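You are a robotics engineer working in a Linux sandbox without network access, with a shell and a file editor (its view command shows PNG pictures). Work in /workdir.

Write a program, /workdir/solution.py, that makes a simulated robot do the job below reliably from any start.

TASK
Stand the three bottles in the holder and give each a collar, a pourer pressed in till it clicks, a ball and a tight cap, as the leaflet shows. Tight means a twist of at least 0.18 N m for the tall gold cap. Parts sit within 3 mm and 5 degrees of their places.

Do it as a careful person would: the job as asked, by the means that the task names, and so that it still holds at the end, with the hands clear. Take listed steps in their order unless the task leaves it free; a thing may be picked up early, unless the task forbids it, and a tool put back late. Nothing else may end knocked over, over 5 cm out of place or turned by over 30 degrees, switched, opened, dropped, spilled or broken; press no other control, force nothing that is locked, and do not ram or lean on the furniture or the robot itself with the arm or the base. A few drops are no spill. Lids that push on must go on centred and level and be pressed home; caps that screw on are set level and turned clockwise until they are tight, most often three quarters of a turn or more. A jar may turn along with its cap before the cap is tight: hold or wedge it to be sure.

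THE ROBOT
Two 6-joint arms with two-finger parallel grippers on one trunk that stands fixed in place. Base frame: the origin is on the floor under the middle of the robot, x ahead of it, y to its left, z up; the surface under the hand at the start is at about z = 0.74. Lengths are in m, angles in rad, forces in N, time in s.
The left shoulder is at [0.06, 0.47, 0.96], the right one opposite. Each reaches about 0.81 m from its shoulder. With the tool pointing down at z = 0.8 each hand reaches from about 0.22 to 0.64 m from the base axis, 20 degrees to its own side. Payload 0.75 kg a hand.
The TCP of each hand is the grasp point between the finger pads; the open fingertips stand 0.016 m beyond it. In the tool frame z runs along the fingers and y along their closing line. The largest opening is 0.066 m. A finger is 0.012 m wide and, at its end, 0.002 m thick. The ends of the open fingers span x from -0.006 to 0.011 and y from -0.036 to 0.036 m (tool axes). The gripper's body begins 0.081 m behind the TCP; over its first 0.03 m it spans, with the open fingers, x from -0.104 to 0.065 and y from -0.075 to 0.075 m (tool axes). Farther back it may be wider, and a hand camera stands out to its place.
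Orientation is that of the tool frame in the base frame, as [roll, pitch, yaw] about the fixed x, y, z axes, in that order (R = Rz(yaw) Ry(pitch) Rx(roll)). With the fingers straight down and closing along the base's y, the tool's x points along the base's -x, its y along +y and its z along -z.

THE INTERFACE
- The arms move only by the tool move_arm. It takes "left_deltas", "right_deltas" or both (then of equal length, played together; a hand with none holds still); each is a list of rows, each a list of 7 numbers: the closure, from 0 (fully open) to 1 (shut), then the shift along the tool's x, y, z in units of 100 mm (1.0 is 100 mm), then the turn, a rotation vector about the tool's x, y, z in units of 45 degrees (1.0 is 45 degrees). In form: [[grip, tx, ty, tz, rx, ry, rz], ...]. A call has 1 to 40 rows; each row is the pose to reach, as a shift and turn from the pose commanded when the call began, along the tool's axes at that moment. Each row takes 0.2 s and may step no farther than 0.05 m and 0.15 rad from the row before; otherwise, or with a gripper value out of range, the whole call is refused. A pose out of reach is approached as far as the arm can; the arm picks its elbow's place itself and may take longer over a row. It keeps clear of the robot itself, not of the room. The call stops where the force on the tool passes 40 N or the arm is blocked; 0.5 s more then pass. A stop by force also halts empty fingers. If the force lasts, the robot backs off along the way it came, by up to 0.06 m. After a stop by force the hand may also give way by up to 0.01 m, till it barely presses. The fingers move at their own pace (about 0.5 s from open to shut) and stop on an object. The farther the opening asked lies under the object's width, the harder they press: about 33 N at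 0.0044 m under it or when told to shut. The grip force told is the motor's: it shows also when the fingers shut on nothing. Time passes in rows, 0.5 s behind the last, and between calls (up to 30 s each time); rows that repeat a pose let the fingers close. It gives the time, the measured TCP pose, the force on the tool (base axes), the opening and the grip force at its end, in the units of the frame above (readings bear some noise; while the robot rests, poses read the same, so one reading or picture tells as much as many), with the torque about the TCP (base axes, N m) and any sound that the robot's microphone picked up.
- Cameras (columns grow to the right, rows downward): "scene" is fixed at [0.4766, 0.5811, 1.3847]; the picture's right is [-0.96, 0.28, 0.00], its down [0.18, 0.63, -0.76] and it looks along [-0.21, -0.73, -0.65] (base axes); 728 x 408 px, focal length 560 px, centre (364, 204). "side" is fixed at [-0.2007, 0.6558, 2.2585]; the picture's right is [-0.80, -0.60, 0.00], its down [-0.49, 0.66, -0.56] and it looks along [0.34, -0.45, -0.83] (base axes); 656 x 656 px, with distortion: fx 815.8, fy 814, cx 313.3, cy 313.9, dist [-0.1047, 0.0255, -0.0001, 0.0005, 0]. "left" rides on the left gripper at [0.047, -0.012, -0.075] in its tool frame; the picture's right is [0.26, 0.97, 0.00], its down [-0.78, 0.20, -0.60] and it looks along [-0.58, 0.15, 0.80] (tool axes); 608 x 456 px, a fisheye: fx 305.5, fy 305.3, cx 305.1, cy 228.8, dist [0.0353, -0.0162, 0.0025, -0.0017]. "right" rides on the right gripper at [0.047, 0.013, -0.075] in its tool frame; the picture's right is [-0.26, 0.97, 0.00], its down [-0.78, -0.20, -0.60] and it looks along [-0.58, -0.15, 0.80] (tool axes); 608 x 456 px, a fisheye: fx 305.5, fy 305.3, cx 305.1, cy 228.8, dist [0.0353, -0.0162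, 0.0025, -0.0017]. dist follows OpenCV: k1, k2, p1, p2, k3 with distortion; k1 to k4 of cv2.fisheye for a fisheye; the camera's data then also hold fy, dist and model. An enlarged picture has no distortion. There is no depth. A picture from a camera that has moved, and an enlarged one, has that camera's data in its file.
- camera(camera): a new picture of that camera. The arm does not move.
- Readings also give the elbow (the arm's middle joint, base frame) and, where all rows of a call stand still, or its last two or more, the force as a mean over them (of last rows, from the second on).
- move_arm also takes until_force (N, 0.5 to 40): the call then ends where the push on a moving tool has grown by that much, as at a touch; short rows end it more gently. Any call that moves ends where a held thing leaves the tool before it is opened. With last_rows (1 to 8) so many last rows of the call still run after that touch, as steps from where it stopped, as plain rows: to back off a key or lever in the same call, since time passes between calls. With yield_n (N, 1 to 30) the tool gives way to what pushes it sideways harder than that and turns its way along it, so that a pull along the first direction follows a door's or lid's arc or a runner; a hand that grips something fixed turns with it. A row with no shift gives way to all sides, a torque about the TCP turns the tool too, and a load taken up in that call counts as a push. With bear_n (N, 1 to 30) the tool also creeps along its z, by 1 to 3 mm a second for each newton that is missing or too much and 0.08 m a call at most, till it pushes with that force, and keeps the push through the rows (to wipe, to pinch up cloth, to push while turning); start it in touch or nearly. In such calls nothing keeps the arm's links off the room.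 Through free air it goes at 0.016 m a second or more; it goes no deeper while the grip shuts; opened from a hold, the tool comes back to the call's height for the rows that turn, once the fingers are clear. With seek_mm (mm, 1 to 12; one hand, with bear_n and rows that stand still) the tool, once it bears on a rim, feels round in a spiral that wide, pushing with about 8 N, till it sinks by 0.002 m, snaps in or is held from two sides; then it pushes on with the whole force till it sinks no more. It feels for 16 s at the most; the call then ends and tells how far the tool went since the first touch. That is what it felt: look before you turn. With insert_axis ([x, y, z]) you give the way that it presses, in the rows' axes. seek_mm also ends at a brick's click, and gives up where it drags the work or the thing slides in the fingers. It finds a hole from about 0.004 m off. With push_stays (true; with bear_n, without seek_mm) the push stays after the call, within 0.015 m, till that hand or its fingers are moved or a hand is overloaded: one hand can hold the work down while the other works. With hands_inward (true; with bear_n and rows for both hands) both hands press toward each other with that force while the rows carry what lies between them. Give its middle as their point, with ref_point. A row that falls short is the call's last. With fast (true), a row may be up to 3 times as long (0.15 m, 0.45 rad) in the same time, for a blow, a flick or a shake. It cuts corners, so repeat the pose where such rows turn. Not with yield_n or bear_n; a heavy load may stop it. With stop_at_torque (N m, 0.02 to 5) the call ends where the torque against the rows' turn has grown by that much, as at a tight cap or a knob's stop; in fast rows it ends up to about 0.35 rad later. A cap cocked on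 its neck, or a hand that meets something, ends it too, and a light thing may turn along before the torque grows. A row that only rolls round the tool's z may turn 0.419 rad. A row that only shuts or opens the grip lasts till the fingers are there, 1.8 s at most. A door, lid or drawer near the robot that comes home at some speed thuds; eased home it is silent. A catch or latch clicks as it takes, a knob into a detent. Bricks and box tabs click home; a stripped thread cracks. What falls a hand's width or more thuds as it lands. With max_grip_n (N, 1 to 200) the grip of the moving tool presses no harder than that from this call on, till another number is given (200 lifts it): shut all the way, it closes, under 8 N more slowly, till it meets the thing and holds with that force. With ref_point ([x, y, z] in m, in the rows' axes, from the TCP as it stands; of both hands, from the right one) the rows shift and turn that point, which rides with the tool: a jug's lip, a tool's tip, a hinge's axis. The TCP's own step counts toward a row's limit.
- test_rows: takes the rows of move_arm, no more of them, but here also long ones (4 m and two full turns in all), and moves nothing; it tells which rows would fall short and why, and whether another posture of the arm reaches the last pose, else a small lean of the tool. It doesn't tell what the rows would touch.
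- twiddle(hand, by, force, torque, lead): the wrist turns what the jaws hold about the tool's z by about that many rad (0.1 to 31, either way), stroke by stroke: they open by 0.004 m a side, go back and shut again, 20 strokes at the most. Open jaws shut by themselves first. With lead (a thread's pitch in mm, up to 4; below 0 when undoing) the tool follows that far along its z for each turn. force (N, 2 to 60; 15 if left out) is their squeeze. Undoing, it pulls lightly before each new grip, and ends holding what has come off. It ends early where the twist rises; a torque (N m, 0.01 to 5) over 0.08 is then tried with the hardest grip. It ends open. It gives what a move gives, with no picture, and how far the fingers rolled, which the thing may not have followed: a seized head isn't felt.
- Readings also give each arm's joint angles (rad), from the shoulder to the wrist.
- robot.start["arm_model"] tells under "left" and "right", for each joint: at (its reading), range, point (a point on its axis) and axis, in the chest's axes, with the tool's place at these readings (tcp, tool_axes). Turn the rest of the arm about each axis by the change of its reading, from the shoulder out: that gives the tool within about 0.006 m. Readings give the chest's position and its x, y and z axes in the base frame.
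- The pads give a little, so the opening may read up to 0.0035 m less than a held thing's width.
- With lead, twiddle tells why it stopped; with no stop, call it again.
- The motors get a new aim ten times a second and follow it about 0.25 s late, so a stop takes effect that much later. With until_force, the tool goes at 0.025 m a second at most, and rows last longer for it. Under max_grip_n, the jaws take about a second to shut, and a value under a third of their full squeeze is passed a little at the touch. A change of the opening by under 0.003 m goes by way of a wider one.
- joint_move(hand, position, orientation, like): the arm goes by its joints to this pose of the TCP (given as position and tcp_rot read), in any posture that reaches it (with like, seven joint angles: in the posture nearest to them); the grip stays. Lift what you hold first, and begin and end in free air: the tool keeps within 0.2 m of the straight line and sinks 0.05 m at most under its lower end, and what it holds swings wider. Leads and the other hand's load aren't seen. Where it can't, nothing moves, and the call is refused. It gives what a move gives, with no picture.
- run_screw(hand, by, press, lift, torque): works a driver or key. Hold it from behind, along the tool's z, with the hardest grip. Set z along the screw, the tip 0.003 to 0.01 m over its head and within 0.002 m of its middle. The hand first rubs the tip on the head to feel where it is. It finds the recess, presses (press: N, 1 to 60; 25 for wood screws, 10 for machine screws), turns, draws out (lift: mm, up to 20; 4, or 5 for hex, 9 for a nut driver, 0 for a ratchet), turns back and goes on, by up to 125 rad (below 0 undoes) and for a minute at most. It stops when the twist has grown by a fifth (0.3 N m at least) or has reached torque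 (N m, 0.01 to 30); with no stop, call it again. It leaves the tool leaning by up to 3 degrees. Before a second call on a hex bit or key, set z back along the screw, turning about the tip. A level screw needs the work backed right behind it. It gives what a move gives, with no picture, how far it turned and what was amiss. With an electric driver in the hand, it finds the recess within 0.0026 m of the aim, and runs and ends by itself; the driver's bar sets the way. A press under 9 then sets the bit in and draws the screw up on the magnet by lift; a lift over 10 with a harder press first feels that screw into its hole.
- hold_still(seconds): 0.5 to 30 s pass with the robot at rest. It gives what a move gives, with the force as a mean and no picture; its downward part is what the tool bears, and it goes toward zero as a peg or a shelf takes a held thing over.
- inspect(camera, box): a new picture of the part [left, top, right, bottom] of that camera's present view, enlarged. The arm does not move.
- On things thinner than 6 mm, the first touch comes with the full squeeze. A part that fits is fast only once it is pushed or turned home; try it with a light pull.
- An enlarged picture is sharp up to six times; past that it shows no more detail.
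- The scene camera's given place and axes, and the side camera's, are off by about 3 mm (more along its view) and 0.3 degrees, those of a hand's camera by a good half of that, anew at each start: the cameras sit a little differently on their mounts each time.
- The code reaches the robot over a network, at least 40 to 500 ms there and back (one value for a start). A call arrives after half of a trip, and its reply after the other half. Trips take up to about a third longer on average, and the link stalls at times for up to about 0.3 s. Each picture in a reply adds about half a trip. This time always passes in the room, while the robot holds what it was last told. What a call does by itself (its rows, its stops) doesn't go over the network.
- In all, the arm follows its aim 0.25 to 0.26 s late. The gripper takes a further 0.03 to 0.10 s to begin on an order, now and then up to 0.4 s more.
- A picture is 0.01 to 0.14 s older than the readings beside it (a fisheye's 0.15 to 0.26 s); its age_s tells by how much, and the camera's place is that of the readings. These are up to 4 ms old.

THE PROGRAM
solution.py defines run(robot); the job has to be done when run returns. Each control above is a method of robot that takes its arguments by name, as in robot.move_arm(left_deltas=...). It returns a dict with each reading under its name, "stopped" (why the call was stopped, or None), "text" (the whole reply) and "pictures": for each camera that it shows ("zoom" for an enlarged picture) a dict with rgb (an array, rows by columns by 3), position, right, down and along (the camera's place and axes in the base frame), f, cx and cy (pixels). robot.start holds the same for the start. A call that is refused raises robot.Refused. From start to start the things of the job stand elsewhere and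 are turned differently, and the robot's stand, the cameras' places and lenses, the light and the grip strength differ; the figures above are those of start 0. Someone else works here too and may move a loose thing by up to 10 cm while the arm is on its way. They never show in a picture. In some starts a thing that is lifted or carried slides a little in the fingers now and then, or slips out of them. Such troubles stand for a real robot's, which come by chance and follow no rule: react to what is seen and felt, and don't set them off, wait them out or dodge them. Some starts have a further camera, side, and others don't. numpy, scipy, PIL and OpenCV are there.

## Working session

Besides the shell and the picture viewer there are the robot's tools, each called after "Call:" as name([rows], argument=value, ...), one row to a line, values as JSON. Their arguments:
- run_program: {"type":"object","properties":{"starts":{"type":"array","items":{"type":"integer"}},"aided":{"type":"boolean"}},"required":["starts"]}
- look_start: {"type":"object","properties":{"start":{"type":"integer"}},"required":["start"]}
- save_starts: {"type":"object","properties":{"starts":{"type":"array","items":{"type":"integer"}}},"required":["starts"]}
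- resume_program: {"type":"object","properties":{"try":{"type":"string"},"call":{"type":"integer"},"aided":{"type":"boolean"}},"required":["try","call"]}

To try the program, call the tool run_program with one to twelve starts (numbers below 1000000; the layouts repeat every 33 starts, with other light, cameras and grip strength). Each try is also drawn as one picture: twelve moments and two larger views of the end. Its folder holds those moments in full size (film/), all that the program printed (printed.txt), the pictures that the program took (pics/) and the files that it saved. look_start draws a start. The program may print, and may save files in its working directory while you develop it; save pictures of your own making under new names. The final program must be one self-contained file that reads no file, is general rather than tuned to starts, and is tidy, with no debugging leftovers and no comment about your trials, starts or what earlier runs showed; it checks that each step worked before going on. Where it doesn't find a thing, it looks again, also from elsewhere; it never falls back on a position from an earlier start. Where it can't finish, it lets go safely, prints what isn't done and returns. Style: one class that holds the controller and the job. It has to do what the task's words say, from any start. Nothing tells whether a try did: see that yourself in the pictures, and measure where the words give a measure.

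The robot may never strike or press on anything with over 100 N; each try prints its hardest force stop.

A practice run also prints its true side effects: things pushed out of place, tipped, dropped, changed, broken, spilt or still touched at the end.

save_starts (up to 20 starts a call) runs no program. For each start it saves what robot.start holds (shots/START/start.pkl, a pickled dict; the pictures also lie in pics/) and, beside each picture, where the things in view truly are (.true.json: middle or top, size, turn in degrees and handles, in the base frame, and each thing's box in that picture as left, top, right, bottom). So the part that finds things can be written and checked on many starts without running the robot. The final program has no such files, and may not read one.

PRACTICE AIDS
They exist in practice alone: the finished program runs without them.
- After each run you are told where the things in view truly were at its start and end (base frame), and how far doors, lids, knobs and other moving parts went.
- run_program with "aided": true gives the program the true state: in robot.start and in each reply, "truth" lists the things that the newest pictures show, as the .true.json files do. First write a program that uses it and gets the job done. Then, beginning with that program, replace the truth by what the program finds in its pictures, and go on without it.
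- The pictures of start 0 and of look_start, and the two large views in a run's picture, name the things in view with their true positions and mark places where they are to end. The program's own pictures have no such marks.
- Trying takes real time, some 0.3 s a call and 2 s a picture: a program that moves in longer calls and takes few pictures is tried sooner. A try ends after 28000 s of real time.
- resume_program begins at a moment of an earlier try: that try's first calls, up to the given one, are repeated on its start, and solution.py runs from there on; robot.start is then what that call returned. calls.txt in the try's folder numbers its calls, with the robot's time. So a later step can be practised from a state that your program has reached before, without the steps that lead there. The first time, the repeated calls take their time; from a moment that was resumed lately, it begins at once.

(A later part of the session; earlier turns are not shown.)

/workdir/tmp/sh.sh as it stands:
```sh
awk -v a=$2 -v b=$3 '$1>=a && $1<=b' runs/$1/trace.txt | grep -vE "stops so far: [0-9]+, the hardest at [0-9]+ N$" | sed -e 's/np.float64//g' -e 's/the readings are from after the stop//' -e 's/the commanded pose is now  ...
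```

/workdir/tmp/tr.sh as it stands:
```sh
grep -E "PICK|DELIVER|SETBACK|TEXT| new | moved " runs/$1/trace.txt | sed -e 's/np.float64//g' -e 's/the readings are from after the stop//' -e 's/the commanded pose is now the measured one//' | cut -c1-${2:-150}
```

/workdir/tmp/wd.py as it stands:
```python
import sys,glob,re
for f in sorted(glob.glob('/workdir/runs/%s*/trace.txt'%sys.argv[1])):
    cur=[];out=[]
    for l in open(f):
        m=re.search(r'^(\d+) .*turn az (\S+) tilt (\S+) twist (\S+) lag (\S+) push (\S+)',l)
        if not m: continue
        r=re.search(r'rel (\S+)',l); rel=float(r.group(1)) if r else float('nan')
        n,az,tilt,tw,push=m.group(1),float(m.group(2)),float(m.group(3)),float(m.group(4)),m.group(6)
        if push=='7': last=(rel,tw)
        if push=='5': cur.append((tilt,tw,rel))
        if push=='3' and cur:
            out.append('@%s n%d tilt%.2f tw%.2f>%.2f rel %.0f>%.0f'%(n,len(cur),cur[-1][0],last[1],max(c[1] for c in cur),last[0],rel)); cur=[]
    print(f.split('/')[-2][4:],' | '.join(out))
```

Call:
run_program(starts=[6,12,5,7,8,9,11,13], aided=true)

```text
start 6: the program ran to its end; ended at 1030 s after 600 calls; force stops 0; side effects: none; picture: runs/024_start6/film.png
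truly, at the start (base frame, m): small red bottle middle [0.306, 0.024, 0.815], turned -167.0 degrees; neck collar middle [0.249, -0.154, 0.746], turned 99.0 degrees; valve ball middle [0.512, 0.074, 0.746], turned 61.0 degrees; small red bottle middle [0.257, 0.116, 0.815], turned 94.0 degrees; neck collar middle [0.317, -0.243, 0.746], turned -121.0 degrees; valve ball middle [0.43, -0.151, 0.752], turned -76.0 degrees; small red bottle middle [0.595, 0.175, 0.815], turned 13.0 degrees; neck collar middle [0.501, -0.491, 0.746], turned 126.0 degrees; valve ball middle [0.389, -0.332, 0.752], turned -7.0 degrees; pourer middle [0.573, -0.391, 0.753], turned -156.0 degrees; tall gold cap middle [0.293, -0.395, 0.759], turned 88.0 degrees; pourer middle [0.406, -0.557, 0.753], turned 177.0 degrees; tall gold cap middle [0.372, -0.486, 0.759], turned 133.0 degrees; pourer middle [0.48, -0.184, 0.753], turned 27.0 degrees; tall gold cap middle [0.255, -0.5, 0.759], turned -12.0 degrees; ball rest middle [0.535, -0.23, 0.744], turned -90.0 degrees
truly, at the end (base frame, m): small red bottle middle [0.41, -0.2, 0.821], turned -21.0 degrees; neck collar middle [0.409, -0.108, 0.872], turned -104.0 degrees; valve ball middle [0.409, -0.107, 0.906], turned -162.0 degrees; small red bottle middle [0.409, -0.292, 0.821], turned -144.0 degrees; neck collar middle [0.41, -0.2, 0.872], turned 53.0 degrees; small red bottle middle [0.409, -0.108, 0.821], turned 151.0 degrees; neck collar middle [0.41, -0.293, 0.872], turned -32.0 degrees; valve ball middle [0.409, -0.201, 0.906], turned 167.0 degrees; pourer middle [0.409, -0.292, 0.898], turned 38.0 degrees; tall gold cap middle [0.409, -0.108, 0.898], turned 96.0 degrees; pourer middle [0.409, -0.108, 0.898], turned 46.0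 degrees; tall gold cap middle [0.409, -0.292, 0.898], turned 145.0 degrees; pourer middle [0.41, -0.2, 0.898], turned -157.0 degrees; tall gold cap middle [0.41, -0.2, 0.898], turned 24.0 degrees
Trying again: a ball needs another grip.
Trying again: a ball needs another grip.
Trying again: something is under the right hand.
All three bottles are finished.

start 12: the program ran to its end; ended at 1501 s after 879 calls; force stops 1, the hardest at 40 N; side effects: none; picture: runs/024_start12/film.png
truly, at the start (base frame, m): small red bottle middle [0.275, 0.126, 0.815], turned 104.0 degrees; neck collar middle [0.215, -0.479, 0.746], turned -107.0 degrees; valve ball middle [0.373, -0.058, 0.752], turned 41.0 degrees; small red bottle middle [0.399, 0.151, 0.815], turned 162.0 degrees; neck collar middle [0.301, -0.353, 0.746], turned 22.0 degrees; valve ball middle [0.549, -0.227, 0.746], turned -70.0 degrees; small red bottle middle [0.229, 0.293, 0.815], turned 151.0 degrees; neck collar middle [0.421, -0.409, 0.746], turned 109.0 degrees; valve ball middle [0.428, -0.12, 0.746], turned -153.0 degrees; pourer middle [0.227, -0.142, 0.753], turned 162.0 degrees; tall gold cap middle [0.275, -0.267, 0.759], turned -136.0 degrees; pourer middle [0.569, -0.067, 0.753], turned 81.0 degrees; tall gold cap middle [0.636, -0.384, 0.759], turned 144.0 degrees; pourer middle [0.483, -0.282, 0.753], turned 95.0 degrees; tall gold cap middle [0.367, -0.326, 0.759], turned 147.0 degrees; ball rest middle [0.485, -0.13, 0.744], turned -90.0 degrees
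truly, at the end (base frame, m): small red bottle middle [0.36, -0.193, 0.821], turned -115.0 degrees; neck collar middle [0.359, -0.192, 0.872], turned 123.0 degrees; valve ball middle [0.359, -0.101, 0.906], turned -164.0 degrees; small red bottle middle [0.359, -0.101, 0.821], turned -119.0 degrees; neck collar middle [0.359, -0.101, 0.872], turned -142.0 degrees; valve ball middle [0.36, -0.008, 0.906], turned 88.0 degrees; small red bottle middle [0.36, -0.009, 0.821], turned -115.0 degrees; neck collar middle [0.36, -0.009, 0.872], turned -37.0 degrees; valve ball middle [0.359, -0.193, 0.906], turned 2.0 degrees; pourer middle [0.36, -0.009, 0.898], turned -44.0 degrees; tall gold cap middle [0.359, -0.101, 0.898], turned -146.0 degrees; pourer middle [0.36, -0.193, 0.898], turned -97.0 degrees; tall gold cap middle [0.36, -0.009, 0.898], turned 160.0 degrees; pourer middle [0.359, -0.101, 0.898], turned -66.0 degrees; tall gold cap middle [0.36, -0.193, 0.898], turned 150.0 degrees
Trying again: a ball needs another grip.
Trying again: something is under the right hand.
Trying again: something is under the right hand.
Trying again: something is under the right hand.
Trying again: something is under the right hand.
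Trying again: something is under the right hand.
Trying again: the right arm was stopped: stopped in row 4 (right hand): the force on the tool passed its limit at 40 N (the readings are from after the stop); the commanded pose is now the measured one.
Trying again: something is under the right hand.
Trying again: something is under the right hand.
Trying again: something is in the way of the right hand.
Trying again: something is under the right hand.
Trying again: something is under the right hand.
Trying again: something is under the right hand.
Trying again: something is in the way of the right hand.
Trying again: something is under the right hand.
Trying again: something is under the right hand.
Trying again: something is under the right hand.
Trying again: something is under the right hand.
Trying again: something is in the way of the right hand.
Trying again: something is under the right hand.
Trying again: a pourer needs another grip.
Trying again: a cap is not where it was.
All three bottles are finished.

start 5: the program ran to its end; ended at 1237 s after 770 calls; force stops 1, the hardest at 40 N; side effects: none; picture: runs/024_start5/film.png
truly, at the start (base frame, m): small red bottle middle [0.502, 0.348, 0.815], turned 75.0 degrees; neck collar middle [0.393, -0.371, 0.746], turned 26.0 degrees; valve ball middle [0.533, 0.065, 0.746], turned 78.0 degrees; small red bottle middle [0.307, 0.342, 0.815], turned -33.0 degrees; neck collar middle [0.248, -0.111, 0.746], turned -162.0 degrees; valve ball middle [0.492, -0.348, 0.746], turned 97.0 degrees; small red bottle middle [0.471, 0.078, 0.815], turned -9.0 degrees; neck collar middle [0.359, -0.269, 0.746], turned 159.0 degrees; valve ball middle [0.266, -0.002, 0.746], turned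 -147.0 degrees; pourer middle [0.54, -0.247, 0.753], turned 1.0 degrees; tall gold cap middle [0.291, -0.441, 0.759], turned 108.0 degrees; pourer middle [0.309, -0.36, 0.753], turned -81.0 degrees; tall gold cap middle [0.441, -0.269, 0.759], turned 77.0 degrees; pourer middle [0.289, -0.196, 0.753], turned 92.0 degrees; tall gold cap middle [0.236, -0.21, 0.759], turned -167.0 degrees; ball rest middle [0.485, -0.08, 0.744], turned -90.0 degrees
truly, at the end (base frame, m): small red bottle middle [0.36, -0.05, 0.821], turned -137.0 degrees; neck collar middle [0.36, -0.143, 0.872], turned -135.0 degrees; valve ball middle [0.36, -0.05, 0.906], turned 80.0 degrees; small red bottle middle [0.36, 0.042, 0.821], turned 111.0 degrees; neck collar middle [0.36, 0.042, 0.872], turned -129.0 degrees; valve ball middle [0.36, -0.142, 0.906], turned -80.0 degrees; small red bottle middle [0.36, -0.142, 0.821], turned 154.0 degrees; neck collar middle [0.36, -0.05, 0.872], turned -4.0 degrees; valve ball middle [0.359, 0.042, 0.906], turned 0.0 degrees; pourer middle [0.36, -0.05, 0.898], turned -151.0 degrees; tall gold cap middle [0.36, -0.142, 0.898], turned 127.0 degrees; pourer middle [0.36, -0.142, 0.898], turned 111.0 degrees; tall gold cap middle [0.36, -0.05, 0.898], turned 97.0 degrees; pourer middle [0.36, 0.042, 0.898], turned -55.0 degrees; tall gold cap middle [0.36, 0.042, 0.898], turned 88.0 degrees
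Trying again: a ball needs another grip.
Trying again: the left arm was stopped: stopped in row 13 (left hand): the force on the tool passed its limit at 40 N (the readings are from after the stop); the commanded pose is now the measured one.
Trying again: a bottle did not go in.
Trying again: a bottle did not go in.
Trying again: something is in the way of the left hand.
Trying again: something is in the way of the left hand.
Trying again: a collar needs another grip.
Trying again: a collar needs another grip.
Trying again: something is in the way of the left hand.
Trying again: something is in the way of the left hand.
Trying again: something is in the way of the left hand.
All three bottles are finished.

start 7: the program ran to its end; ended at 920 s after 582 calls; force stops 0; side effects: none; picture: runs/024_start7/film.png
truly, at the start (base frame, m): small red bottle middle [0.478, 0.228, 0.815], turned 170.0 degrees; neck collar middle [0.428, -0.139, 0.746], turned 0.0 degrees; valve ball middle [0.406, 0.083, 0.746], turned -123.0 degrees; small red bottle middle [0.225, 0.008, 0.815], turned 22.0 degrees; neck collar middle [0.273, -0.133, 0.746], turned 170.0 degrees; valve ball middle [0.283, 0.099, 0.746], turned -101.0 degrees; small red bottle middle [0.382, 0.162, 0.815], turned -105.0 degrees; neck collar middle [0.509, -0.529, 0.746], turned 18.0 degrees; valve ball middle [0.327, -0.431, 0.746], turned 34.0 degrees; pourer middle [0.421, -0.272, 0.753], turned 109.0 degrees; tall gold cap middle [0.364, -0.379, 0.759], turned -166.0 degrees; pourer middle [0.6, -0.344, 0.753], turned -17.0 degrees; tall gold cap middle [0.483, -0.294, 0.759], turned 163.0 degrees; pourer middle [0.281, -0.289, 0.753], turned 74.0 degrees; tall gold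 cap middle [0.55, -0.227, 0.759], turned -105.0 degrees; ball rest middle [0.485, -0.13, 0.744], turned -90.0 degrees
truly, at the end (base frame, m): small red bottle middle [0.361, -0.1, 0.821], turned -46.0 degrees; neck collar middle [0.36, -0.192, 0.872], turned 154.0 degrees; valve ball middle [0.36, -0.008, 0.906], turned 30.0 degrees; small red bottle middle [0.36, -0.192, 0.821], turned 168.0 degrees; neck collar middle [0.361, -0.1, 0.872], turned -27.0 degrees; valve ball middle [0.361, -0.193, 0.906], turned 46.0 degrees; small red bottle middle [0.361, -0.009, 0.821], turned 46.0 degrees; neck collar middle [0.361, -0.008, 0.872], turned -101.0 degrees; valve ball middle [0.361, -0.1, 0.906], turned -137.0 degrees; pourer middle [0.361, -0.009, 0.898], turned -47.0 degrees; tall gold cap middle [0.36, -0.192, 0.898], turned -149.0 degrees; pourer middle [0.361, -0.1, 0.898], turned -163.0 degrees; tall gold cap middle [0.361, -0.1, 0.898], turned 177.0 degrees; pourer middle [0.36, -0.192, 0.898], turned -108.0 degrees; tall gold cap middle [0.361, -0.009, 0.898], turned -94.0 degrees
Trying again: a collar needs another grip.
All three bottles are finished.

start 8: the program ran to its end; ended at 967 s after 599 calls; force stops 0; side effects: none; picture: runs/024_start8/film.png
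truly, at the start (base frame, m): small red bottle middle [0.287, 0.145, 0.815], turned 81.0 degrees; neck collar middle [0.366, -0.306, 0.746], turned -72.0 degrees; valve ball middle [0.433, -0.382, 0.746], turned 23.0 degrees; small red bottle middle [0.476, 0.259, 0.815], turned -105.0 degrees; neck collar middle [0.275, -0.333, 0.746], turned -8.0 degrees; valve ball middle [0.548, -0.129, 0.746], turned -94.0 degrees; small red bottle middle [0.573, 0.177, 0.815], turned 5.0 degrees; neck collar middle [0.353, -0.424, 0.746], turned 162.0 degrees; valve ball middle [0.352, 0.079, 0.746], turned 164.0 degrees; pourer middle [0.505, -0.404, 0.753], turned -2.0 degrees; tall gold cap middle [0.479, 0.028, 0.759], turned -13.0 degrees; pourer middle [0.359, -0.506, 0.753], turned -82.0 degrees; tall gold cap middle [0.664, -0.376, 0.759], turned 17.0 degrees; pourer middle [0.277, -0.167, 0.753], turned -62.0 degrees; tall gold cap middle [0.574, -0.428, 0.759], turned 42.0 degrees; ball rest middle [0.485, -0.13, 0.744], turned -90.0 degrees
truly, at the end (base frame, m): small red bottle middle [0.36, -0.192, 0.821], turned -119.0 degrees; neck collar middle [0.36, -0.1, 0.872], turned 111.0 degrees; valve ball middle [0.361, -0.101, 0.906], turned 171.0 degrees; small red bottle middle [0.36, -0.008, 0.821], turned -47.0 degrees; neck collar middle [0.36, -0.008, 0.872], turned 177.0 degrees; valve ball middle [0.361, -0.192, 0.906], turned -37.0 degrees; small red bottle middle [0.36, -0.1, 0.821], turned 95.0 degrees; neck collar middle [0.36, -0.192, 0.872], turned 0.0 degrees; valve ball middle [0.36, -0.008, 0.906], turned -97.0 degrees; pourer middle [0.36, -0.192, 0.898], turned -162.0 degrees; tall gold cap middle [0.36, -0.008, 0.898], turned -45.0 degrees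; pourer middle [0.36, -0.008, 0.898], turned 145.0 degrees; tall gold cap middle [0.36, -0.192, 0.898], turned 38.0 degrees; pourer middle [0.36, -0.1, 0.898], turned 107.0 degrees; tall gold cap middle [0.36, -0.1, 0.898], turned 73.0 degrees
All three bottles are finished.

start 9: the program ran to its end; ended at 1022 s after 644 calls; force stops 0; side effects: none; picture: runs/024_start9/film.png
truly, at the start (base frame, m): small red bottle middle [0.508, 0.09, 0.815], turned -175.0 degrees; neck collar middle [0.469, -0.31, 0.746], turned 76.0 degrees; valve ball middle [0.295, 0.178, 0.746], turned -60.0 degrees; small red bottle middle [0.378, 0.235, 0.815], turned 37.0 degrees; neck collar middle [0.28, -0.325, 0.746], turned -162.0 degrees; valve ball middle [0.398, -0.329, 0.746], turned -151.0 degrees; small red bottle middle [0.246, 0.07, 0.815], turned 156.0 degrees; neck collar middle [0.303, -0.228, 0.746], turned 20.0 degrees; valve ball middle [0.583, -0.37, 0.746], turned 20.0 degrees; pourer middle [0.442, 0.048, 0.753], turned 74.0 degrees; tall gold cap middle [0.21, -0.074, 0.759], turned 52.0 degrees; pourer middle [0.548, -0.435, 0.753], turned 104.0 degrees; tall gold cap middle [0.451, -0.206, 0.759], turned 24.0 degrees; pourer middle [0.246, -0.386, 0.753], turned -101.0 degrees; tall gold cap middle [0.535, -0.275, 0.759], turned -152.0 degrees; ball rest middle [0.485, -0.08, 0.744], turned -90.0 degrees
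truly, at the end (base frame, m): small red bottle middle [0.36, -0.05, 0.821], turned -24.0 degrees; neck collar middle [0.36, -0.143, 0.872], turned -75.0 degrees; small red bottle middle [0.36, 0.042, 0.821], turned -141.0 degrees; neck collar middle [0.36, 0.042, 0.872], turned 119.0 degrees; valve ball middle [0.36, -0.05, 0.906], turned 68.0 degrees; small red bottle middle [0.36, -0.143, 0.821], turned -45.0 degrees; neck collar middle [0.36, -0.05, 0.872], turned -161.0 degrees; valve ball middle [0.361, -0.142, 0.906], turned -122.0 degrees; pourer middle [0.36, 0.042, 0.898], turned -142.0 degrees; tall gold cap middle [0.36, 0.042, 0.898], turned -64.0 degrees; pourer middle [0.36, -0.05, 0.898], turned -35.0 degrees; tall gold cap middle [0.36, -0.143, 0.898], turned 24.0 degrees; pourer middle [0.36, -0.143, 0.898], turned 104.0 degrees; tall gold cap middle [0.36, -0.05, 0.898], turned -139.0 degrees
Trying again: a bottle did not go in.
Trying again: a ball needs another grip.
Trying again: a cap needs another grip.
All three bottles are finished.

start 11: the program ran to its end; ended at 984 s after 596 calls; force stops 0; side effects: none; picture: runs/024_start11/film.png
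truly, at the start (base frame, m): small red bottle middle [0.469, 0.158, 0.815], turned -62.0 degrees; neck collar middle [0.503, -0.295, 0.746], turned 97.0 degrees; valve ball middle [0.538, 0.022, 0.746], turned -179.0 degrees; small red bottle middle [0.303, 0.245, 0.815], turned 15.0 degrees; neck collar middle [0.541, -0.449, 0.746], turned 168.0 degrees; valve ball middle [0.359, -0.101, 0.752], turned -142.0 degrees; small red bottle middle [0.439, 0.371, 0.815], turned 93.0 degrees; neck collar middle [0.38, -0.419, 0.746], turned 41.0 degrees; valve ball middle [0.583, -0.147, 0.746], turned 137.0 degrees; pourer middle [0.319, -0.471, 0.753], turned 93.0 degrees; tall gold cap middle [0.694, -0.377, 0.759], turned 51.0 degrees; pourer middle [0.222, -0.391, 0.753], turned 124.0 degrees; tall gold cap middle [0.219, -0.323, 0.759], turned -175.0 degrees; pourer middle [0.544, -0.39, 0.753], turned -174.0 degrees; tall gold cap middle [0.423, -0.125, 0.759], turned 98.0 degrees; ball rest middle [0.485, -0.13, 0.744], turned -90.0 degrees
truly, at the end (base frame, m): small red bottle middle [0.36, -0.192, 0.821], turned -132.0 degrees; neck collar middle [0.36, -0.101, 0.872], turned -62.0 degrees; valve ball middle [0.36, -0.009, 0.906], turned 10.0 degrees; small red bottle middle [0.36, -0.009, 0.821], turned 78.0 degrees; neck collar middle [0.361, -0.009, 0.872], turned 31.0 degrees; valve ball middle [0.36, -0.192, 0.906], turned 30.0 degrees; small red bottle middle [0.36, -0.101, 0.821], turned -176.0 degrees; neck collar middle [0.36, -0.192, 0.872], turned -116.0 degrees; valve ball middle [0.36, -0.1, 0.906], turned -92.0 degrees; pourer middle [0.36, -0.009, 0.898], turned -35.0 degrees; tall gold cap middle [0.36, -0.009, 0.898], turned 85.0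 degrees; pourer middle [0.36, -0.101, 0.898], turned -36.0 degrees; tall gold cap middle [0.36, -0.101, 0.898], turned -171.0 degrees; pourer middle [0.36, -0.192, 0.898], turned 32.0 degrees; tall gold cap middle [0.36, -0.192, 0.898], turned 86.0 degrees
Trying again: something is in the way of the left hand.
Trying again: something is under the right hand.
All three bottles are finished.

start 13: the program ran to its end; ended at 1362 s after 1001 calls; force stops 0; side effects: none; picture: runs/024_start13/film.png
truly, at the start (base frame, m): small red bottle middle [0.332, 0.071, 0.815], turned -140.0 degrees; neck collar middle [0.493, -0.513, 0.746], turned 121.0 degrees; valve ball middle [0.269, -0.105, 0.746], turned -137.0 degrees; small red bottle middle [0.288, 0.195, 0.815], turned 120.0 degrees; neck collar middle [0.443, -0.366, 0.746], turned -93.0 degrees; valve ball middle [0.303, -0.06, 0.746], turned -160.0 degrees; small red bottle middle [0.533, 0.307, 0.815], turned -68.0 degrees; neck collar middle [0.681, -0.366, 0.746], turned -50.0 degrees; valve ball middle [0.48, 0.064, 0.746], turned -76.0 degrees; pourer middle [0.588, -0.304, 0.753], turned 72.0 degrees; tall gold cap middle [0.426, -0.295, 0.759], turned 177.0 degrees; pourer middle [0.319, -0.211, 0.753], turned 163.0 degrees; tall gold cap middle [0.247, -0.358, 0.759], turned 108.0 degrees; pourer middle [0.576, -0.395, 0.753], turned 180.0 degrees; tall gold cap middle [0.446, -0.423, 0.759], turned 1.0 degrees; ball rest middle [0.535, -0.13, 0.744], turned -90.0 degrees
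truly, at the end (base frame, m): small red bottle middle [0.41, -0.192, 0.821], turned -172.0 degrees; neck collar middle [0.411, -0.099, 0.872], turned 171.0 degrees; valve ball middle [0.411, -0.1, 0.906], turned -147.0 degrees; small red bottle middle [0.411, -0.1, 0.821], turned 129.0 degrees; neck collar middle [0.41, -0.192, 0.872], turned -74.0 degrees; valve ball middle [0.41, -0.192, 0.906], turned 164.0 degrees; small red bottle middle [0.411, -0.007, 0.821], turned 172.0 degrees; neck collar middle [0.411, -0.008, 0.872], turned -10.0 degrees; valve ball middle [0.299, -0.014, 0.746], turned 62.0 degrees; pourer middle [0.41, -0.192, 0.898], turned 89.0 degrees; tall gold cap middle [0.426, -0.295, 0.759], turned 177.0 degrees; pourer middle [0.411, -0.007, 0.898], turned -126.0 degrees; tall gold cap middle [0.247, -0.358, 0.759], turned 108.0 degrees; pourer middle [0.411, -0.1, 0.898], turned -140.0 degrees; tall gold cap middle [0.446, -0.423, 0.759], turned 1.0 degrees
Trying again: something is in the way of the left hand.
Trying again: something is in the way of the left hand.
Trying again: something is in the way of the left hand.
Trying again: something is in the way of the left hand.
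Trying again: something is in the way of the left hand.
Trying again: something is in the way of the left hand.
Trying again: something is in the way of the left hand.
Trying again: something is in the way of the left hand.
Trying again: something is in the way of the left hand.
Trying again: something is in the way of the left hand.
Trying again: something is in the way of the left hand.
Trying again: something is in the way of the left hand.
Trying again: something is in the way of the left hand.
Trying again: something is in the way of the left hand.
Trying again: something is in the way of the left hand.
Trying again: something is in the way of the left hand.
Trying again: something is in the way of the left hand.
Trying again: something is in the way of the left hand.
Trying again: something is in the way of the left hand.
Trying again: something is in the way of the left hand.
Trying again: something is in the way of the left hand.
Trying again: something is in the way of the left hand.
Trying again: something is in the way of the left hand.
Trying again: something is in the way of the left hand.
Trying again: something is in the way of the left hand.
Trying again: something is in the way of the left hand.
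Trying again: something is in the way of the left hand.
Trying again: something is in the way of the left hand.
Trying again: something is in the way of the left hand.
Trying again: something is in the way of the left hand.
Trying again: something is in the way of the left hand.
Trying again: something is in the way of the left hand.
Trying again: something is in the way of the left hand.
Trying again: something is in the way of the left hand.
Trying again: something is in the way of the left hand.
Trying again: something is in the way of the left hand.
Trying again: something is in the way of the left hand.
Trying again: something is in the way of the left hand.
Trying again: something is in the way of the left hand.
Trying again: something is in the way of the left hand.
Not done: bottle place 1 has no ball; bottle place 1 has no cap; bottle place 2 has no cap; bottle place 3 has no cap.
```

```bash
cd /workdir; python tmp/wd.py 024; sh tmp/tr.sh 024_start13 130 | grep -v TEXT | head -50 | sed 's/  */ /g'
```

```text
start11 @412 n8 tilt0.16 tw0.07>0.45 rel 347>355 | @498 n9 tilt0.16 tw0.10>0.37 rel 135>143 | @590 n6 tilt0.19 tw0.11>0.53 rel 345>353
start12 @656 n10 tilt0.20 tw0.07>0.55 rel 18>27 | @763 n14 tilt0.20 tw0.11>0.45 rel 87>95 | @873 n10 tilt0.20 tw0.08>0.50 rel 75>85
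start13 
start5 @581 n10 tilt0.18 tw0.06>0.48 rel 118>126 | @668 n9 tilt0.20 tw0.10>0.50 rel 17>27 | @764 n8 tilt0.20 tw0.06>0.50 rel 15>24
start6 @415 n6 tilt0.19 tw0.12>0.52 rel 62>71 | @502 n8 tilt0.20 tw0.10>0.45 rel 47>55 | @594 n9 tilt0.16 tw0.10>0.44 rel 306>314
start7 @394 n9 tilt0.20 tw0.11>0.50 rel 308>317 | @489 n12 tilt0.20 tw0.10>0.53 rel 128>137 | @576 n6 tilt0.19 tw0.10>0.50 rel 132>140
start8 @395 n13 tilt0.20 tw0.08>0.43 rel 14>22 | @494 n13 tilt0.20 tw0.10>0.44 rel 349>358 | @593 n13 tilt0.20 tw0.09>0.43 rel 194>203
start9 @432 n10 tilt0.18 tw0.07>0.40 rel 282>291 | @533 n15 tilt0.20 tw0.05>0.39 rel 107>114 | @638 n13 tilt0.20 tw0.10>0.43 rel 276>283
19 42/137 PICK left bottle [0.539 0.309 0.74 ] lean -0.17 az 270 cost 1.8 ring [ 0.414 -0.007 0.746]
27 68/183 DELIVER left bottle ring [ 0.414 -0.007 0.746] az 150
39 84/219 PICK right bottle [0.335 0.073 0.74 ] lean 0.28 az 80 cost 2.8 ring [ 0.413 -0.192 0.746]
48 105/252 DELIVER right bottle ring [ 0.413 -0.192 0.746] az 50
61 120/287 PICK left bottle [0.292 0.197 0.74 ] lean 0.56 az 280 cost 6.7 ring [ 0.413 -0.099 0.746]
69 136/314 DELIVER left bottle ring [ 0.413 -0.099 0.746] az -70
83 153/354 PICK right collar [ 0.495 -0.515 0.74 ] lean 0.0 az 20 cost 0.5 ring [ 0.413 -0.099 0.746]
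93 172/389 DELIVER right collar ring [ 0.413 -0.099 0.746] az 70
108 192/437 PICK right collar [ 0.446 -0.366 0.74 ] lean 0.0 az 60 cost 0.1 ring [ 0.413 -0.192 0.746]
117 205/467 DELIVER right collar ring [ 0.413 -0.192 0.746] az 80
131 223/508 PICK right collar [ 0.685 -0.367 0.74 ] lean 0.28 az 20 cost 3.1 ring [ 0.414 -0.007 0.746]
140 236/537 DELIVER right collar ring [ 0.414 -0.007 0.746] az 60
158 259/570 PICK right pourer [ 0.579 -0.395 0.74 ] lean 0.0 az 20 cost 0.0 ring [ 0.413 -0.099 0.746]
166 271/583 DELIVER right pourer ring [ 0.413 -0.099 0.746] az 60
182 291/616 PICK right pourer [ 0.592 -0.305 0.74 ] lean 0.0 az 30 cost 0.0 ring [ 0.413 -0.192 0.746]
189 303/639 DELIVER right pourer ring [ 0.413 -0.192 0.746] az 50
205 322/664 PICK right pourer [ 0.321 -0.21 0.74 ] lean 0.14 az 320 cost 2.1 ring [ 0.414 -0.007 0.746]
213 335/680 DELIVER right pourer ring [ 0.414 -0.007 0.746] az 30
231 356/711 PICK right ball [ 0.272 -0.103 0.74 ] lean 0.0 az 50 cost 1.8 ring [ 0.413 -0.099 0.746]
238 367/723 DELIVER right ball ring [ 0.413 -0.099 0.746] az 40
253 382/749 PICK right ball [ 0.306 -0.058 0.74 ] lean 0.0 az 150 cost 2.6 ring [ 0.413 -0.192 0.746]
262 396/766 DELIVER right ball ring [ 0.413 -0.192 0.746] az 130
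276 411/792 PICK left ball [0.485 0.064 0.74 ] lean 0.14 az 270 cost 2.7 ring [ 0.414 -0.007 0.746]
288 433/815 DELIVER left ball ring [ 0.414 -0.007 0.746] az 0
298 448/833 SETBACK something is in the way of the left hand
299 449/835 DELIVER left ball ring [ 0.414 -0.007 0.746] az 0
309 460/850 SETBACK something is in the way of the left hand
310 462/852 DELIVER left ball ring [ 0.414 -0.007 0.746] az 0
320 473/863 SETBACK something is in the way of the left hand
321 474/868 DELIVER left ball spot [ 0.302 -0.01 0.74 ] az 50
333 492/888 PICK left ball [ 0.302 -0.01 0.74 ] lean 0.0 az 50 cost 1.0 ring [ 0.414 -0.007 0.746]
341 502/900 DELIVER left ball ring [ 0.414 -0.007 0.746] az 0
351 516/915 SETBACK something is in the way of the left hand
352 517/916 DELIVER left ball ring [ 0.414 -0.007 0.746] az 0
362 528/927 SETBACK something is in the way of the left hand
363 530/928 DELIVER left ball ring [ 0.414 -0.007 0.746] az 0
373 541/944 SETBACK something is in the way of the left hand
374 542/950 DELIVER left ball spot [ 0.302 -0.01 0.74 ] az 50
383 557/967 PICK left ball [ 0.302 -0.01 0.74 ] lean 0.0 az 50 cost 1.0 ring [ 0.414 -0.007 0.746]
392 568/980 DELIVER left ball ring [ 0.414 -0.007 0.746] az 0
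402 581/996 SETBACK something is in the way of the left hand
403 582/997 DELIVER left ball ring [ 0.414 -0.007 0.746] az 0
413 594/1013 SETBACK something is in the way of the left hand
414 595/1015 DELIVER left ball ring [ 0.414 -0.007 0.746] az 0
424 606/1030 SETBACK something is in the way of the left hand
425 608/1036 DELIVER left ball spot [ 0.302 -0.01 0.74 ] az 50
438 628/1058 PICK left ball [ 0.302 -0.01 0.74 ] lean 0.0 az 50 cost 1.0 ring [ 0.414 -0.007 0.746]
445 637/1070 DELIVER left ball ring [ 0.414 -0.007 0.746] az 0
455 650/1083 SETBACK something is in the way of the left hand
456 651/1085 DELIVER left ball ring [ 0.414 -0.007 0.746] az 0
```

```bash
cd /workdir && sh tmp/sh.sh 024_start13 288 299; echo; sh tmp/tr.sh 024_start5 130 | grep -B1 SETBACK | grep -v "^--" | sed 's/  */ /g'
```

```text
288 433/815 follow l miss [-2. 0. -8. -3. 5. -2.] .--.++ F [8.5, -6.5, -7.5] w 0.0118
288 433/815 DELIVER left ball ring [ 0.414 -0.007 0.746] az 0
288 433/815 route left [0.41 0.033 0.951] cost 0.08 h 0.963 via [0. 0.] gap 18 slack 0.02 dips 0 19 rows 0.0s
289 438/820 follow l miss [-1. -8. 14. -7. 0. -7.] .+..-. F [-9.6, 13.5, -0.4] w 0.0118
290 438/822 held ball mid [ 3.8 0.2 12.8] axis [ 0. 0. -1.] score 0.57 share 0.58
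290 438/823 spot pourer [ 0.414 -0.007 0.884] d [0.6 1.4 2.6] score 0.59 share 0.96 col 0.89
290 438/823 route left [ 0.419 -0.006 0.94 ] cost 0.04 h 0.952 via [0. 0.] gap 13 slack 0.02 dips 0 3 rows 0.0s
291 440/825 follow l miss [ -1. -6. 11. 0. -11. -5.] .+..-. F [-5.9, 9.2, 1.6] w 0.0118
291 440/825 settle [ 20.6 -26.4 -1.1]
292 441/827 follow l miss [ -1. -6. 20. -1. -12. 2.] ...... F [-3.5, 4.8, -6.4] w 0.0118
292 441/827 settle [ 19.7 -24.9 -2.4]
293 442/828 follow l miss [-2. -7. 10. 0. 1. -2.] ...... F [22.3, -30.4, 4.9] w 0.0118
293 442/828 settle [ 19.4 -23.9 1. ]
294 443/829 follow l miss [ 0. -4. 5. -1. 5. -2.] ...... F [23.3, -30.3, 4.8] w 0.0118
294 443/829 settle [ 18.5 -24.7 1.2]
295 444/830 follow l miss [ 0. 5. -15. 3. 10. 5.] ...... F [20.3, -26.3, 3.4] w 0.0118
295 444/830 settle [ 19.2 -26.9 1.7]
296 446/831 follow l miss [ 0. 8. -37. -4. 22. -2.] ...... F [2.0, -3.4, 0.4] w 0.0118
296 446/831 settle [ 21.3 -27.2 6.5]
297 447/832 follow l miss [ 1. 16. -31. 0. 19. 4.] .-..+. F [13.4, -18.1, -0.8] w 0.0118
297 447/832 settle [ 19.6 -27.4 -0.1]
298 448/833 follow l miss [ 1. 16. -31. 2. 16. -2.] ...... F [-10.3, 13.9, -1.4] w 0.0118
298 448/833 SETBACK something is in the way of the left hand
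299 449/835 follow l miss [ -1. -19. 18. 0. -8. -1.] .-..+. F [-1.5, 2.9, -8.8] w 0.0118
299 449/835 DELIVER left ball ring [ 0.414 -0.007 0.746] az 0
299 449/835 route left [0.409 0.033 0.952] cost 0.02 h 0.973 via [0. 0.] gap 24 slack 0.02 dips 0 3 rows 0.0s

19 44/148 PICK right ball [ 0.264 -0.003 0.74 ] lean 0.0 az 10 cost 0.4 spot [ 0.47 -0.43 0.74]
22 73/191 SETBACK a ball needs another grip
97 190/443 TEXT move_arm stopped in row 13 (left hand): the force on the tool passed its limit at 40 N (); 
97 190/443 SETBACK the left arm was stopped: stopped in row 13 (left hand): the force on the tool passed its limit at 40 N (); 
98 192/447 DELIVER left bottle ring [ 0.359 -0.141 0.746] az -50
111 208/490 SETBACK a bottle did not go in
112 210/494 DELIVER left bottle ring [ 0.359 -0.141 0.746] az -80
124 224/535 SETBACK a bottle did not go in
125 226/540 DELIVER left bottle spot [0.512 0.158 0.74 ] az -50
135 240/574 SETBACK something is in the way of the left hand
136 242/579 DELIVER left bottle spot [0.512 0.158 0.74 ] az -90
146 255/617 SETBACK something is in the way of the left hand
237 380/806 PICK right collar [ 0.359 -0.268 0.74 ] lean 0.0 az 330 cost 0.2 ring [ 0.358 -0.048 0.746]
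239 384/812 SETBACK a collar needs another grip
264 419/863 PICK right collar [ 0.246 -0.111 0.74 ] lean 0.14 az 200 cost 6.9 ring [0.358 0.044 0.746]
267 430/874 SETBACK a collar needs another grip
417 644/1154 DELIVER left ball ring [ 0.358 -0.048 0.746] az 0
427 660/1172 SETBACK something is in the way of the left hand
428 661/1174 DELIVER left ball ring [ 0.358 -0.048 0.746] az 0
438 673/1188 SETBACK something is in the way of the left hand
439 675/1190 DELIVER left ball ring [ 0.358 -0.048 0.746] az 0
449 687/1204 SETBACK something is in the way of the left hand
```

```bash
cd /workdir && sh tmp/sh.sh 024_start5 84 136 | cut -c1-150
```

```text
86 174/408 follow l miss [ 1. 8. -16. -5. 11. 5.] .+-.+. F [-16.0, 26.8, -5.4] w 0.0414
87 174/409 TRUE [('bottle', [0.361, -0.051, 0.821], 44.0, 0, [0.746, 0.896])]
87 174/410 plan bottle [[6.0]] 0 0
87 174/410 PICK left bottle [0.47 0.08 0.74] lean 0.56 az 310 cost 6.0 ring [ 0.359 -0.141 0.746]
87 174/410 route left [0.468 0.082 0.924] cost 0.17 h 0.936 via [0. 0.] gap 16 slack 0.26 dips 0 5 rows 0.0s
88 177/413 follow l miss [-3. -7. -4. 2. 6. -2.] .+++-- F [4.8, -5.0, 4.3] w 0.0395
89 177/416 spot bottle [0.47 0.08 0.74] d [ 3.7 -2. 1.2] score 0.54 share 0.87 col 0.54
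89 177/417 settle [ 4.8 -1.7 0. ]
90 179/419 follow l miss [ 3. -1. 1. -8. -9. 10.] ...--+ F [-3.1, 1.8, 1.9] w 0.0395
90 179/419 settle [ 1.5 -2. -1. ]
91 180/421 follow l miss [ 0. 0. -1. 4. -1. -5.] ...+-- F [-2.1, 2.8, 2.1] w 0.0395
91 180/421 settle [ 0.5 -1.4 -1.4]
92 182/424 follow l miss [-1. 2. -0. -8. 6. 8.] .+++-- F [1.9, -3.5, 4.9] w 0.0395
93 182/427 spot bottle [0.473 0.078 0.741] d [-0.2 0.1 0.6] score 0.45 share 0.89 col 0.56
93 182/427 settle [-0.8 1.9 -5.1]
94 184/429 follow l miss [ 1. 1. 1. -5. 1. 5.] ..++-- F [2.5, -2.0, 5.7] w 0.0395
94 184/429 settle [-0.5 0.6 -1.5]
96 187/436 follow l miss [ 0. -6. -0. 15. 3. -17.] .---++ F [-0.1, -0.3, -11.4] w 0.0258
96 187/436 DELIVER left bottle ring [ 0.359 -0.141 0.746] az -70
96 187/437 route left [ 0.276 -0.147 0.934] cost 0.41 h 0.946 via [ 0.06 -0.12] gap 20 slack 0.02 dips 1 13 rows 0.1s
97 190/443 TEXT move_arm stopped in row 13 (left hand): the force on the tool passed its limit at 40 N (); 
97 190/443 SETBACK the left arm was stopped: stopped in row 13 (left hand): the force on the tool passed its limit at 40 N (); 
98 192/447 follow l miss [ 1. 13. -4. -1. 17. 0.] .+-.+. F [-8.8, 22.8, -8.5] w 0.0258
98 192/447 DELIVER left bottle ring [ 0.359 -0.141 0.746] az -50
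98 192/447 route left [ 0.27 -0.159 0.956] cost 0.06 h 0.971 via [0. 0.] gap 34 slack 0.07 dips 1 3 rows 0.0s
99 194/451 follow l miss [ 0. 7. 17. 5. 0. -3.] .-+--+ F [9.0, -33.9, 2.6] w 0.0258
100 194/456 held bottle mid [ 5.3 0.6 12.4] axis [-0.5 -0.005 -0.866] score 0.45 share 0.79
100 194/456 spot ring [ 0.359 -0.141 0.746] d [ 2.5 -1. 2.7] score 0.82 share 0.64 col 0.95
100 194/456 route left [ 0.36 -0.141 0.923] cost 0.09 h 0.968 via [0. 0.] gap 8 slack 0.02 dips 0 4 rows 0.0s
101 197/462 follow l miss [ 1. 22. 7. 0. 12. 0.] .+.--+ F [-5.8, 10.3, -0.1] w 0.0258
101 197/462 settle [ -3.6 5.8 -19.9]
102 198/463 follow l miss [ 1. 15. 5. 1. 5. 1.] .+..-+ F [-4.9, 13.4, -0.8] w 0.0258
102 198/463 settle [ -2.4 2.1 -12.5]
103 199/466 follow l miss [ 1. 6. 8. -5. -0. 2.] .+..-. F [-10.8, 24.0, -3.5] w 0.0258
103 199/466 settle [ 0.4 0.9 -6.9]
104 200/470 follow l miss [ 1. -1. 11. -3. 1. 2.] .+..-. F [-4.4, 11.1, -2.0] w 0.0258
104 200/470 settle [-0.2 1. -4.1]
105 201/472 follow l miss [-0. -0. 8. -1. 2. -2.] .+..-+ F [4.2, -10.2, 2.8] w 0.0258
105 201/472 settle [ 0.4 0.8 -3.3]
106 203/474 follow l miss [-2. -3. 18. 5. -5. 1.] .+..-. F [-12.4, 28.4, -5.2] w 0.0258
106 203/474 settle [-0.7 0.6 -5. ]
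107 204/477 follow l miss [-0. -6. -0. -3. 10. 2.] .+..-. F [3.4, -8.3, 1.3] w 0.0258
107 204/477 settle [ 1.3 -0.2 3.4]
108 204/480 TRUE [('bottle', [0.36, -0.142, 0.847], -6.0, 0, [0.772, 0.922])]
109 205/483 follow l miss [-0. -3. 19. -2. -8. 5.] ..+.-+ F [4.8, -14.5, 2.1] w 0.0258
109 205/483 lower [ 0.3 -1.7 -4.3] left 21.3
110 207/487 follow l miss [ 1. 8. 14. 1. -6. -2.] ..+--+ F [13.0, -26.8, -1.3] w 0.0258
110 207/487 lower [ 1.5 -1.4 -2.6] left 23.1
111 208/490 follow l miss [ 1. 10. 14. -2. -6. 1.] ..+--+ F [-1.5, 3.0, 3.0] w 0.0258
111 208/490 lower [ 0.9 -1.8 0.4] left 26.1
111 208/490 SETBACK a bottle did not go in
112 210/494 follow l miss [ 0. 13. 10. 2. 17. -8.] .-..+- F [13.6, -31.2, 1.0] w 0.0258
112 210/494 DELIVER left bottle ring [ 0.359 -0.141 0.746] az -80
112 210/494 route left [ 0.276 -0.133 0.935] cost 0.08 h 0.974 via [0. 0.] gap 20 slack 0.08 dips 0 6 rows 0.0s
113 212/500 follow l miss [ 2. 12. 19. -7. -8. 3.] .+++-- F [1.2, -4.4, 4.1] w 0.0258
114 212/504 held bottle mid [ 5.3 0.6 12.4] axis [-0.501 -0.005 -0.865] score 0.48 share 0.79
114 212/504 spot ring [ 0.359 -0.141 0.746] d [ 1.9 -1.6 2.4] score 0.81 share 0.73 col 0.92
114 212/504 route left [ 0.36 -0.141 0.923] cost 0.08 h 0.950 via [0. 0.] gap 8 slack 0.02 dips 0 3 rows 0.0s
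115 214/507 follow l miss [ 3. 8. 17. -13. -1. 5.] .+.+-- F [-14.4, 26.2, -4.3] w 0.0258
115 214/507 settle [ 0.4 2.7 -13.3]
116 215/509 follow l miss [ 2. -1. 27. -11. -9. 0.] .+..-- F [2.7, -5.2, 4.3] w 0.0258
116 215/509 settle [ 1.3 2. -9.6]
117 217/515 follow l miss [ 2. -1. 9. -10. 5. 3.] .+..-- F [-12.4, 23.0, -5.2] w 0.0258
117 217/515 settle [ 1.5 1.2 -3.5]
118 218/517 follow l miss [ 1. -0. -1. -10. 11. 3.] .+..-. F [-4.8, 8.9, -3.3] w 0.0258
118 218/517 settle [ 2.2 0.4 -0.9]
119 219/520 follow l miss [ 0. -3. 25. -12. -10. -1.] ...--+ F [4.5, -8.7, 3.3] w 0.0258
119 219/520 settle [ 1.3 5. -8.3]
120 220/522 follow l miss [ 1. -1. 18. -5. -2. -4.] -+..-- F [2.9, -6.4, 2.6] w 0.0258
120 220/522 settle [ 1.1 1.1 -6.3]
121 221/526 follow l miss [ 1. 0. -2. -5. 17. -1.] .+..-. F [9.3, -15.0, 2.4] w 0.0258
121 221/526 settle [ 0.2 1. -1. ]
122 221/528 TRUE [('bottle', [0.36, -0.143, 0.85], -36.0, 1, [0.775, 0.926])]
123 223/532 follow l miss [ 0. -2. 31. -6. -12. -4.] ..+.-- F [3.7, -7.8, 3.8] w 0.0258
123 223/532 lower [ 0.5 -3.2 1.1] left 31.2
124 224/535 follow l miss [ 0. 6. 15. -8. -5. 2.] ..++-- F [18.8, -32.7, -0.9] w 0.0258
124 224/535 lower [-0.2 -2.4 2.1] left 32.2
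124 224/535 SETBACK a bottle did not go in
125 226/538 follow l miss [ 0. 6. 11. -6. 11. -1.] .-.-++ F [6.9, -10.3, -6.0] w 0.0258
125 226/540 DELIVER left bottle spot [0.512 0.158 0.74 ] az -50
125 226/540 route left [0.511 0.159 0.919] cost 0.37 h 0.976 via [ 0. -0.12] gap 24 slack 0.02 dips 0 11 rows 0.0s
126 231/551 follow l miss [ 2. 10. 5. -29. 3. 14.] .+++-- F [3.2, -1.2, 4.6] w 0.0258
127 231/554 held bottle mid [ 5.2 0.6 12.6] axis [-0.504 -0.004 -0.864] score 0.47 share 0.79
127 231/554 route left [0.51 0.159 0.894] cost 0.00 h 0.928 via [0. 0.] gap 8 slack 0.27 dips 0 2 rows 0.0s
128 232/557 follow l miss [ 2. 7. 9. -32. -3. 16.] .+++-- F [2.5, -1.1, 4.3] w 0.0258
128 232/557 settle [-2.3 7.6 -9.3]
129 234/560 follow l miss [ -0. 5. 4. -35. 4. 16.] -.++-- F [2.9, -0.7, 4.1] w 0.0258
129 234/560 settle [-0.7 8.6 -5.6]
130 235/563 follow l miss [ -1. 5. 3. -30. 5. 12.] --++-- F [13.4, -9.0, -6.8] w 0.0258
130 235/563 settle [-0.7 7.9 -5.3]
131 236/565 follow l miss [ -1. 5. -3. -23. 4. 5.] --++-- F [14.9, -7.7, -4.2] w 0.0258
131 236/565 settle [ 1.8 5.3 -2.8]
132 237/568 follow l miss [ -0. 0. -7. -37. 9. 22.] ...-.+ F [14.9, -9.6, -5.4] w 0.0258
132 237/568 settle [ 2.5 6.2 -1.4]
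133 238/570 follow l miss [ 3. 1. -0. -37. -3. 26.] ...-.+ F [5.0, -3.8, -8.6] w 0.0258
133 238/570 settle [ 2.1 5.3 -1.7]
134 239/571 follow l miss [ 0. 1. -1. -29. 2. 17.] ...-.+ F [4.0, -2.5, -8.1] w 0.0258
134 239/571 settle [ 1.7 5.5 -2.1]
135 240/574 follow l miss [ 1. 7. -7. -39. 12. 21.] -.++-- F [-1.2, -0.8, 1.9] w 0.0258
135 240/574 SETBACK something is in the way of the left hand
136 242/579 follow l miss [ 2. 3. -6. -34. 16. 19.] .---++ F [0.5, -0.3, -11.4] w 0.0258
136 242/579 DELIVER left bottle spot [0.512 0.158 0.74 ] az -90
136 242/579 route left [0.511 0.16 0.92 ] cost 0.01 h 0.938 via [0. 0.] gap 34 slack 0.38 dips 0 7 rows 0.0s
```

```bash
cd /workdir && for s in 6 12; do awk '/PICK/{p=$0; sub(/.*ball/,"",p); sub(/spot.*/,"",p)} /settle/{s=$0; sub(/.*settle/,"",s)} /follow/{f=$0; sub(/.* F /,"",f)} /SETBACK|DELIVER/{print $1,p,s,f} /held/{print; exit}' runs/024_start$s/trace.txt | sed 's/  */ /g' | head -32; done
```

```text
24 [ 0.432 -0.145 0.74 ] lean 0.0 az 290 cost 19.8 [3.8, 2.2, 4.6] w 0.0251
35 [ 0.43 -0.151 0.746] lean 0.0 az 270 cost 15.5 [-1.8 -0.5 -1.7] [0.2, -0.1, -8.1] w 0.012
37 102/257 held ball mid [ 4.4 -0.4 13.9] axis [ 0. -0. -1.] score 0.70 share 0.60
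22 [ 0.374 -0.058 0.74 ] lean 0.0 az 80 cost 19.6 [2.3, 2.9, 4.3] w 0.0247
28 [ 0.376 -0.058 0.745] lean -0.17 az 90 cost 17.2 [ -0.2 0.3 -21.8] [-15.7, -22.6, 28.2] w 0.0262
35 [ 0.377 -0.059 0.745] lean 0.0 az 250 cost 18.5 [-1.8 -0.6 -7.8] [-2.1, -7.7, 18.1] w 0.025
43 [ 0.376 -0.06 0.746] lean 0.0 az 250 cost 19.3 [-2.3 -1. -8.8] [-4.3, -7.6, 22.7] w 0.0252
49 [ 0.376 -0.06 0.745] lean 0.0 az 70 cost 19.9 [ -0.8 0.5 -13.1] [-4.2, -8.5, 27.4] w 0.0252
56 [ 0.377 -0.059 0.747] lean 0.0 az 250 cost 18.7 [-2.2 -0.6 -8.8] [2.9, 1.0, 20.8] w 0.0252
57 [ 0.377 -0.059 0.747] lean 0.0 az 250 cost 18.7 [-2.2 -0.6 -8.8] [2.9, 1.0, 20.8] w 0.0252
66 [ 0.376 -0.06 0.746] lean 0.28 az 260 cost 21.5 [ -1.9 -1.2 -10. ] [7.9, 7.8, 16.7] w 0.0252
73 [ 0.377 -0.059 0.749] lean 0.0 az 70 cost 17.5 [ -3.1 -1.5 -19.2] [-1.1, -5.3, 20.1] w 0.0254
86 [ 0.376 -0.057 0.745] lean 0.28 az 270 cost 19.5 [-2.5 -3.9 -9.8] [12.0, 19.9, 11.0] w 0.0247
93 [ 0.376 -0.061 0.746] lean 0.0 az 70 cost 19.7 [ -2.9 -2.1 -18.4] [-0.9, -3.5, 20.2] w 0.0252
100 [ 0.377 -0.059 0.746] lean 0.0 az 80 cost 21.1 [ -2.9 -3.7 -18.1] [3.6, 1.3, 17.9] w 0.0252
107 [ 0.377 -0.059 0.746] lean -0.17 az 90 cost 23.1 [ -1.4 -2.5 -14.7] [-5.5, -9.2, 14.8] w 0.0252
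120 [ 0.377 -0.059 0.745] lean 0.14 az 260 cost 25.3 [-1. -0.8 -5.5] [2.6, 1.1, 11.1] w 0.0252
127 [ 0.377 -0.058 0.749] lean 0.0 az 250 cost 17.6 [ -3.2 -3.7 -17.3] [-6.8, -8.7, 15.0] w 0.0254
134 [ 0.376 -0.059 0.747] lean 0.14 az 70 cost 24.4 [ -3.7 -2.8 -20.6] [-7.3, -12.3, 23.0] w 0.0252
141 [ 0.377 -0.059 0.746] lean -0.17 az 90 cost 25.3 [ -3.3 -3.9 -16.9] [-0.3, -0.5, 16.6] w 0.0252
148 [ 0.377 -0.059 0.745] lean 0.14 az 70 cost 28.2 [ -4. -2.5 -20.4] [-4.0, -10.1, 24.3] w 0.0252
161 [ 0.377 -0.058 0.746] lean 0.28 az 270 cost 23.9 [-2.3 -3.8 -9.7] [2.5, 4.6, 9.0] w 0.0247
169 [ 0.376 -0.061 0.746] lean 0.28 az 260 cost 27.2 [ -2.4 -2. -12.2] [8.1, 10.0, 15.6] w 0.0252
184 [ 0.377 -0.058 0.748] lean 0.0 az 250 cost 22.1 [-1.4 -1. -4.1] [0.5, 0.4, -8.1] w 0.0118
186 412/765 held ball mid [ 0.7 -0.1 16.2] axis [ 0.002 0.004 -1. ] score 0.69 share 0.58
```

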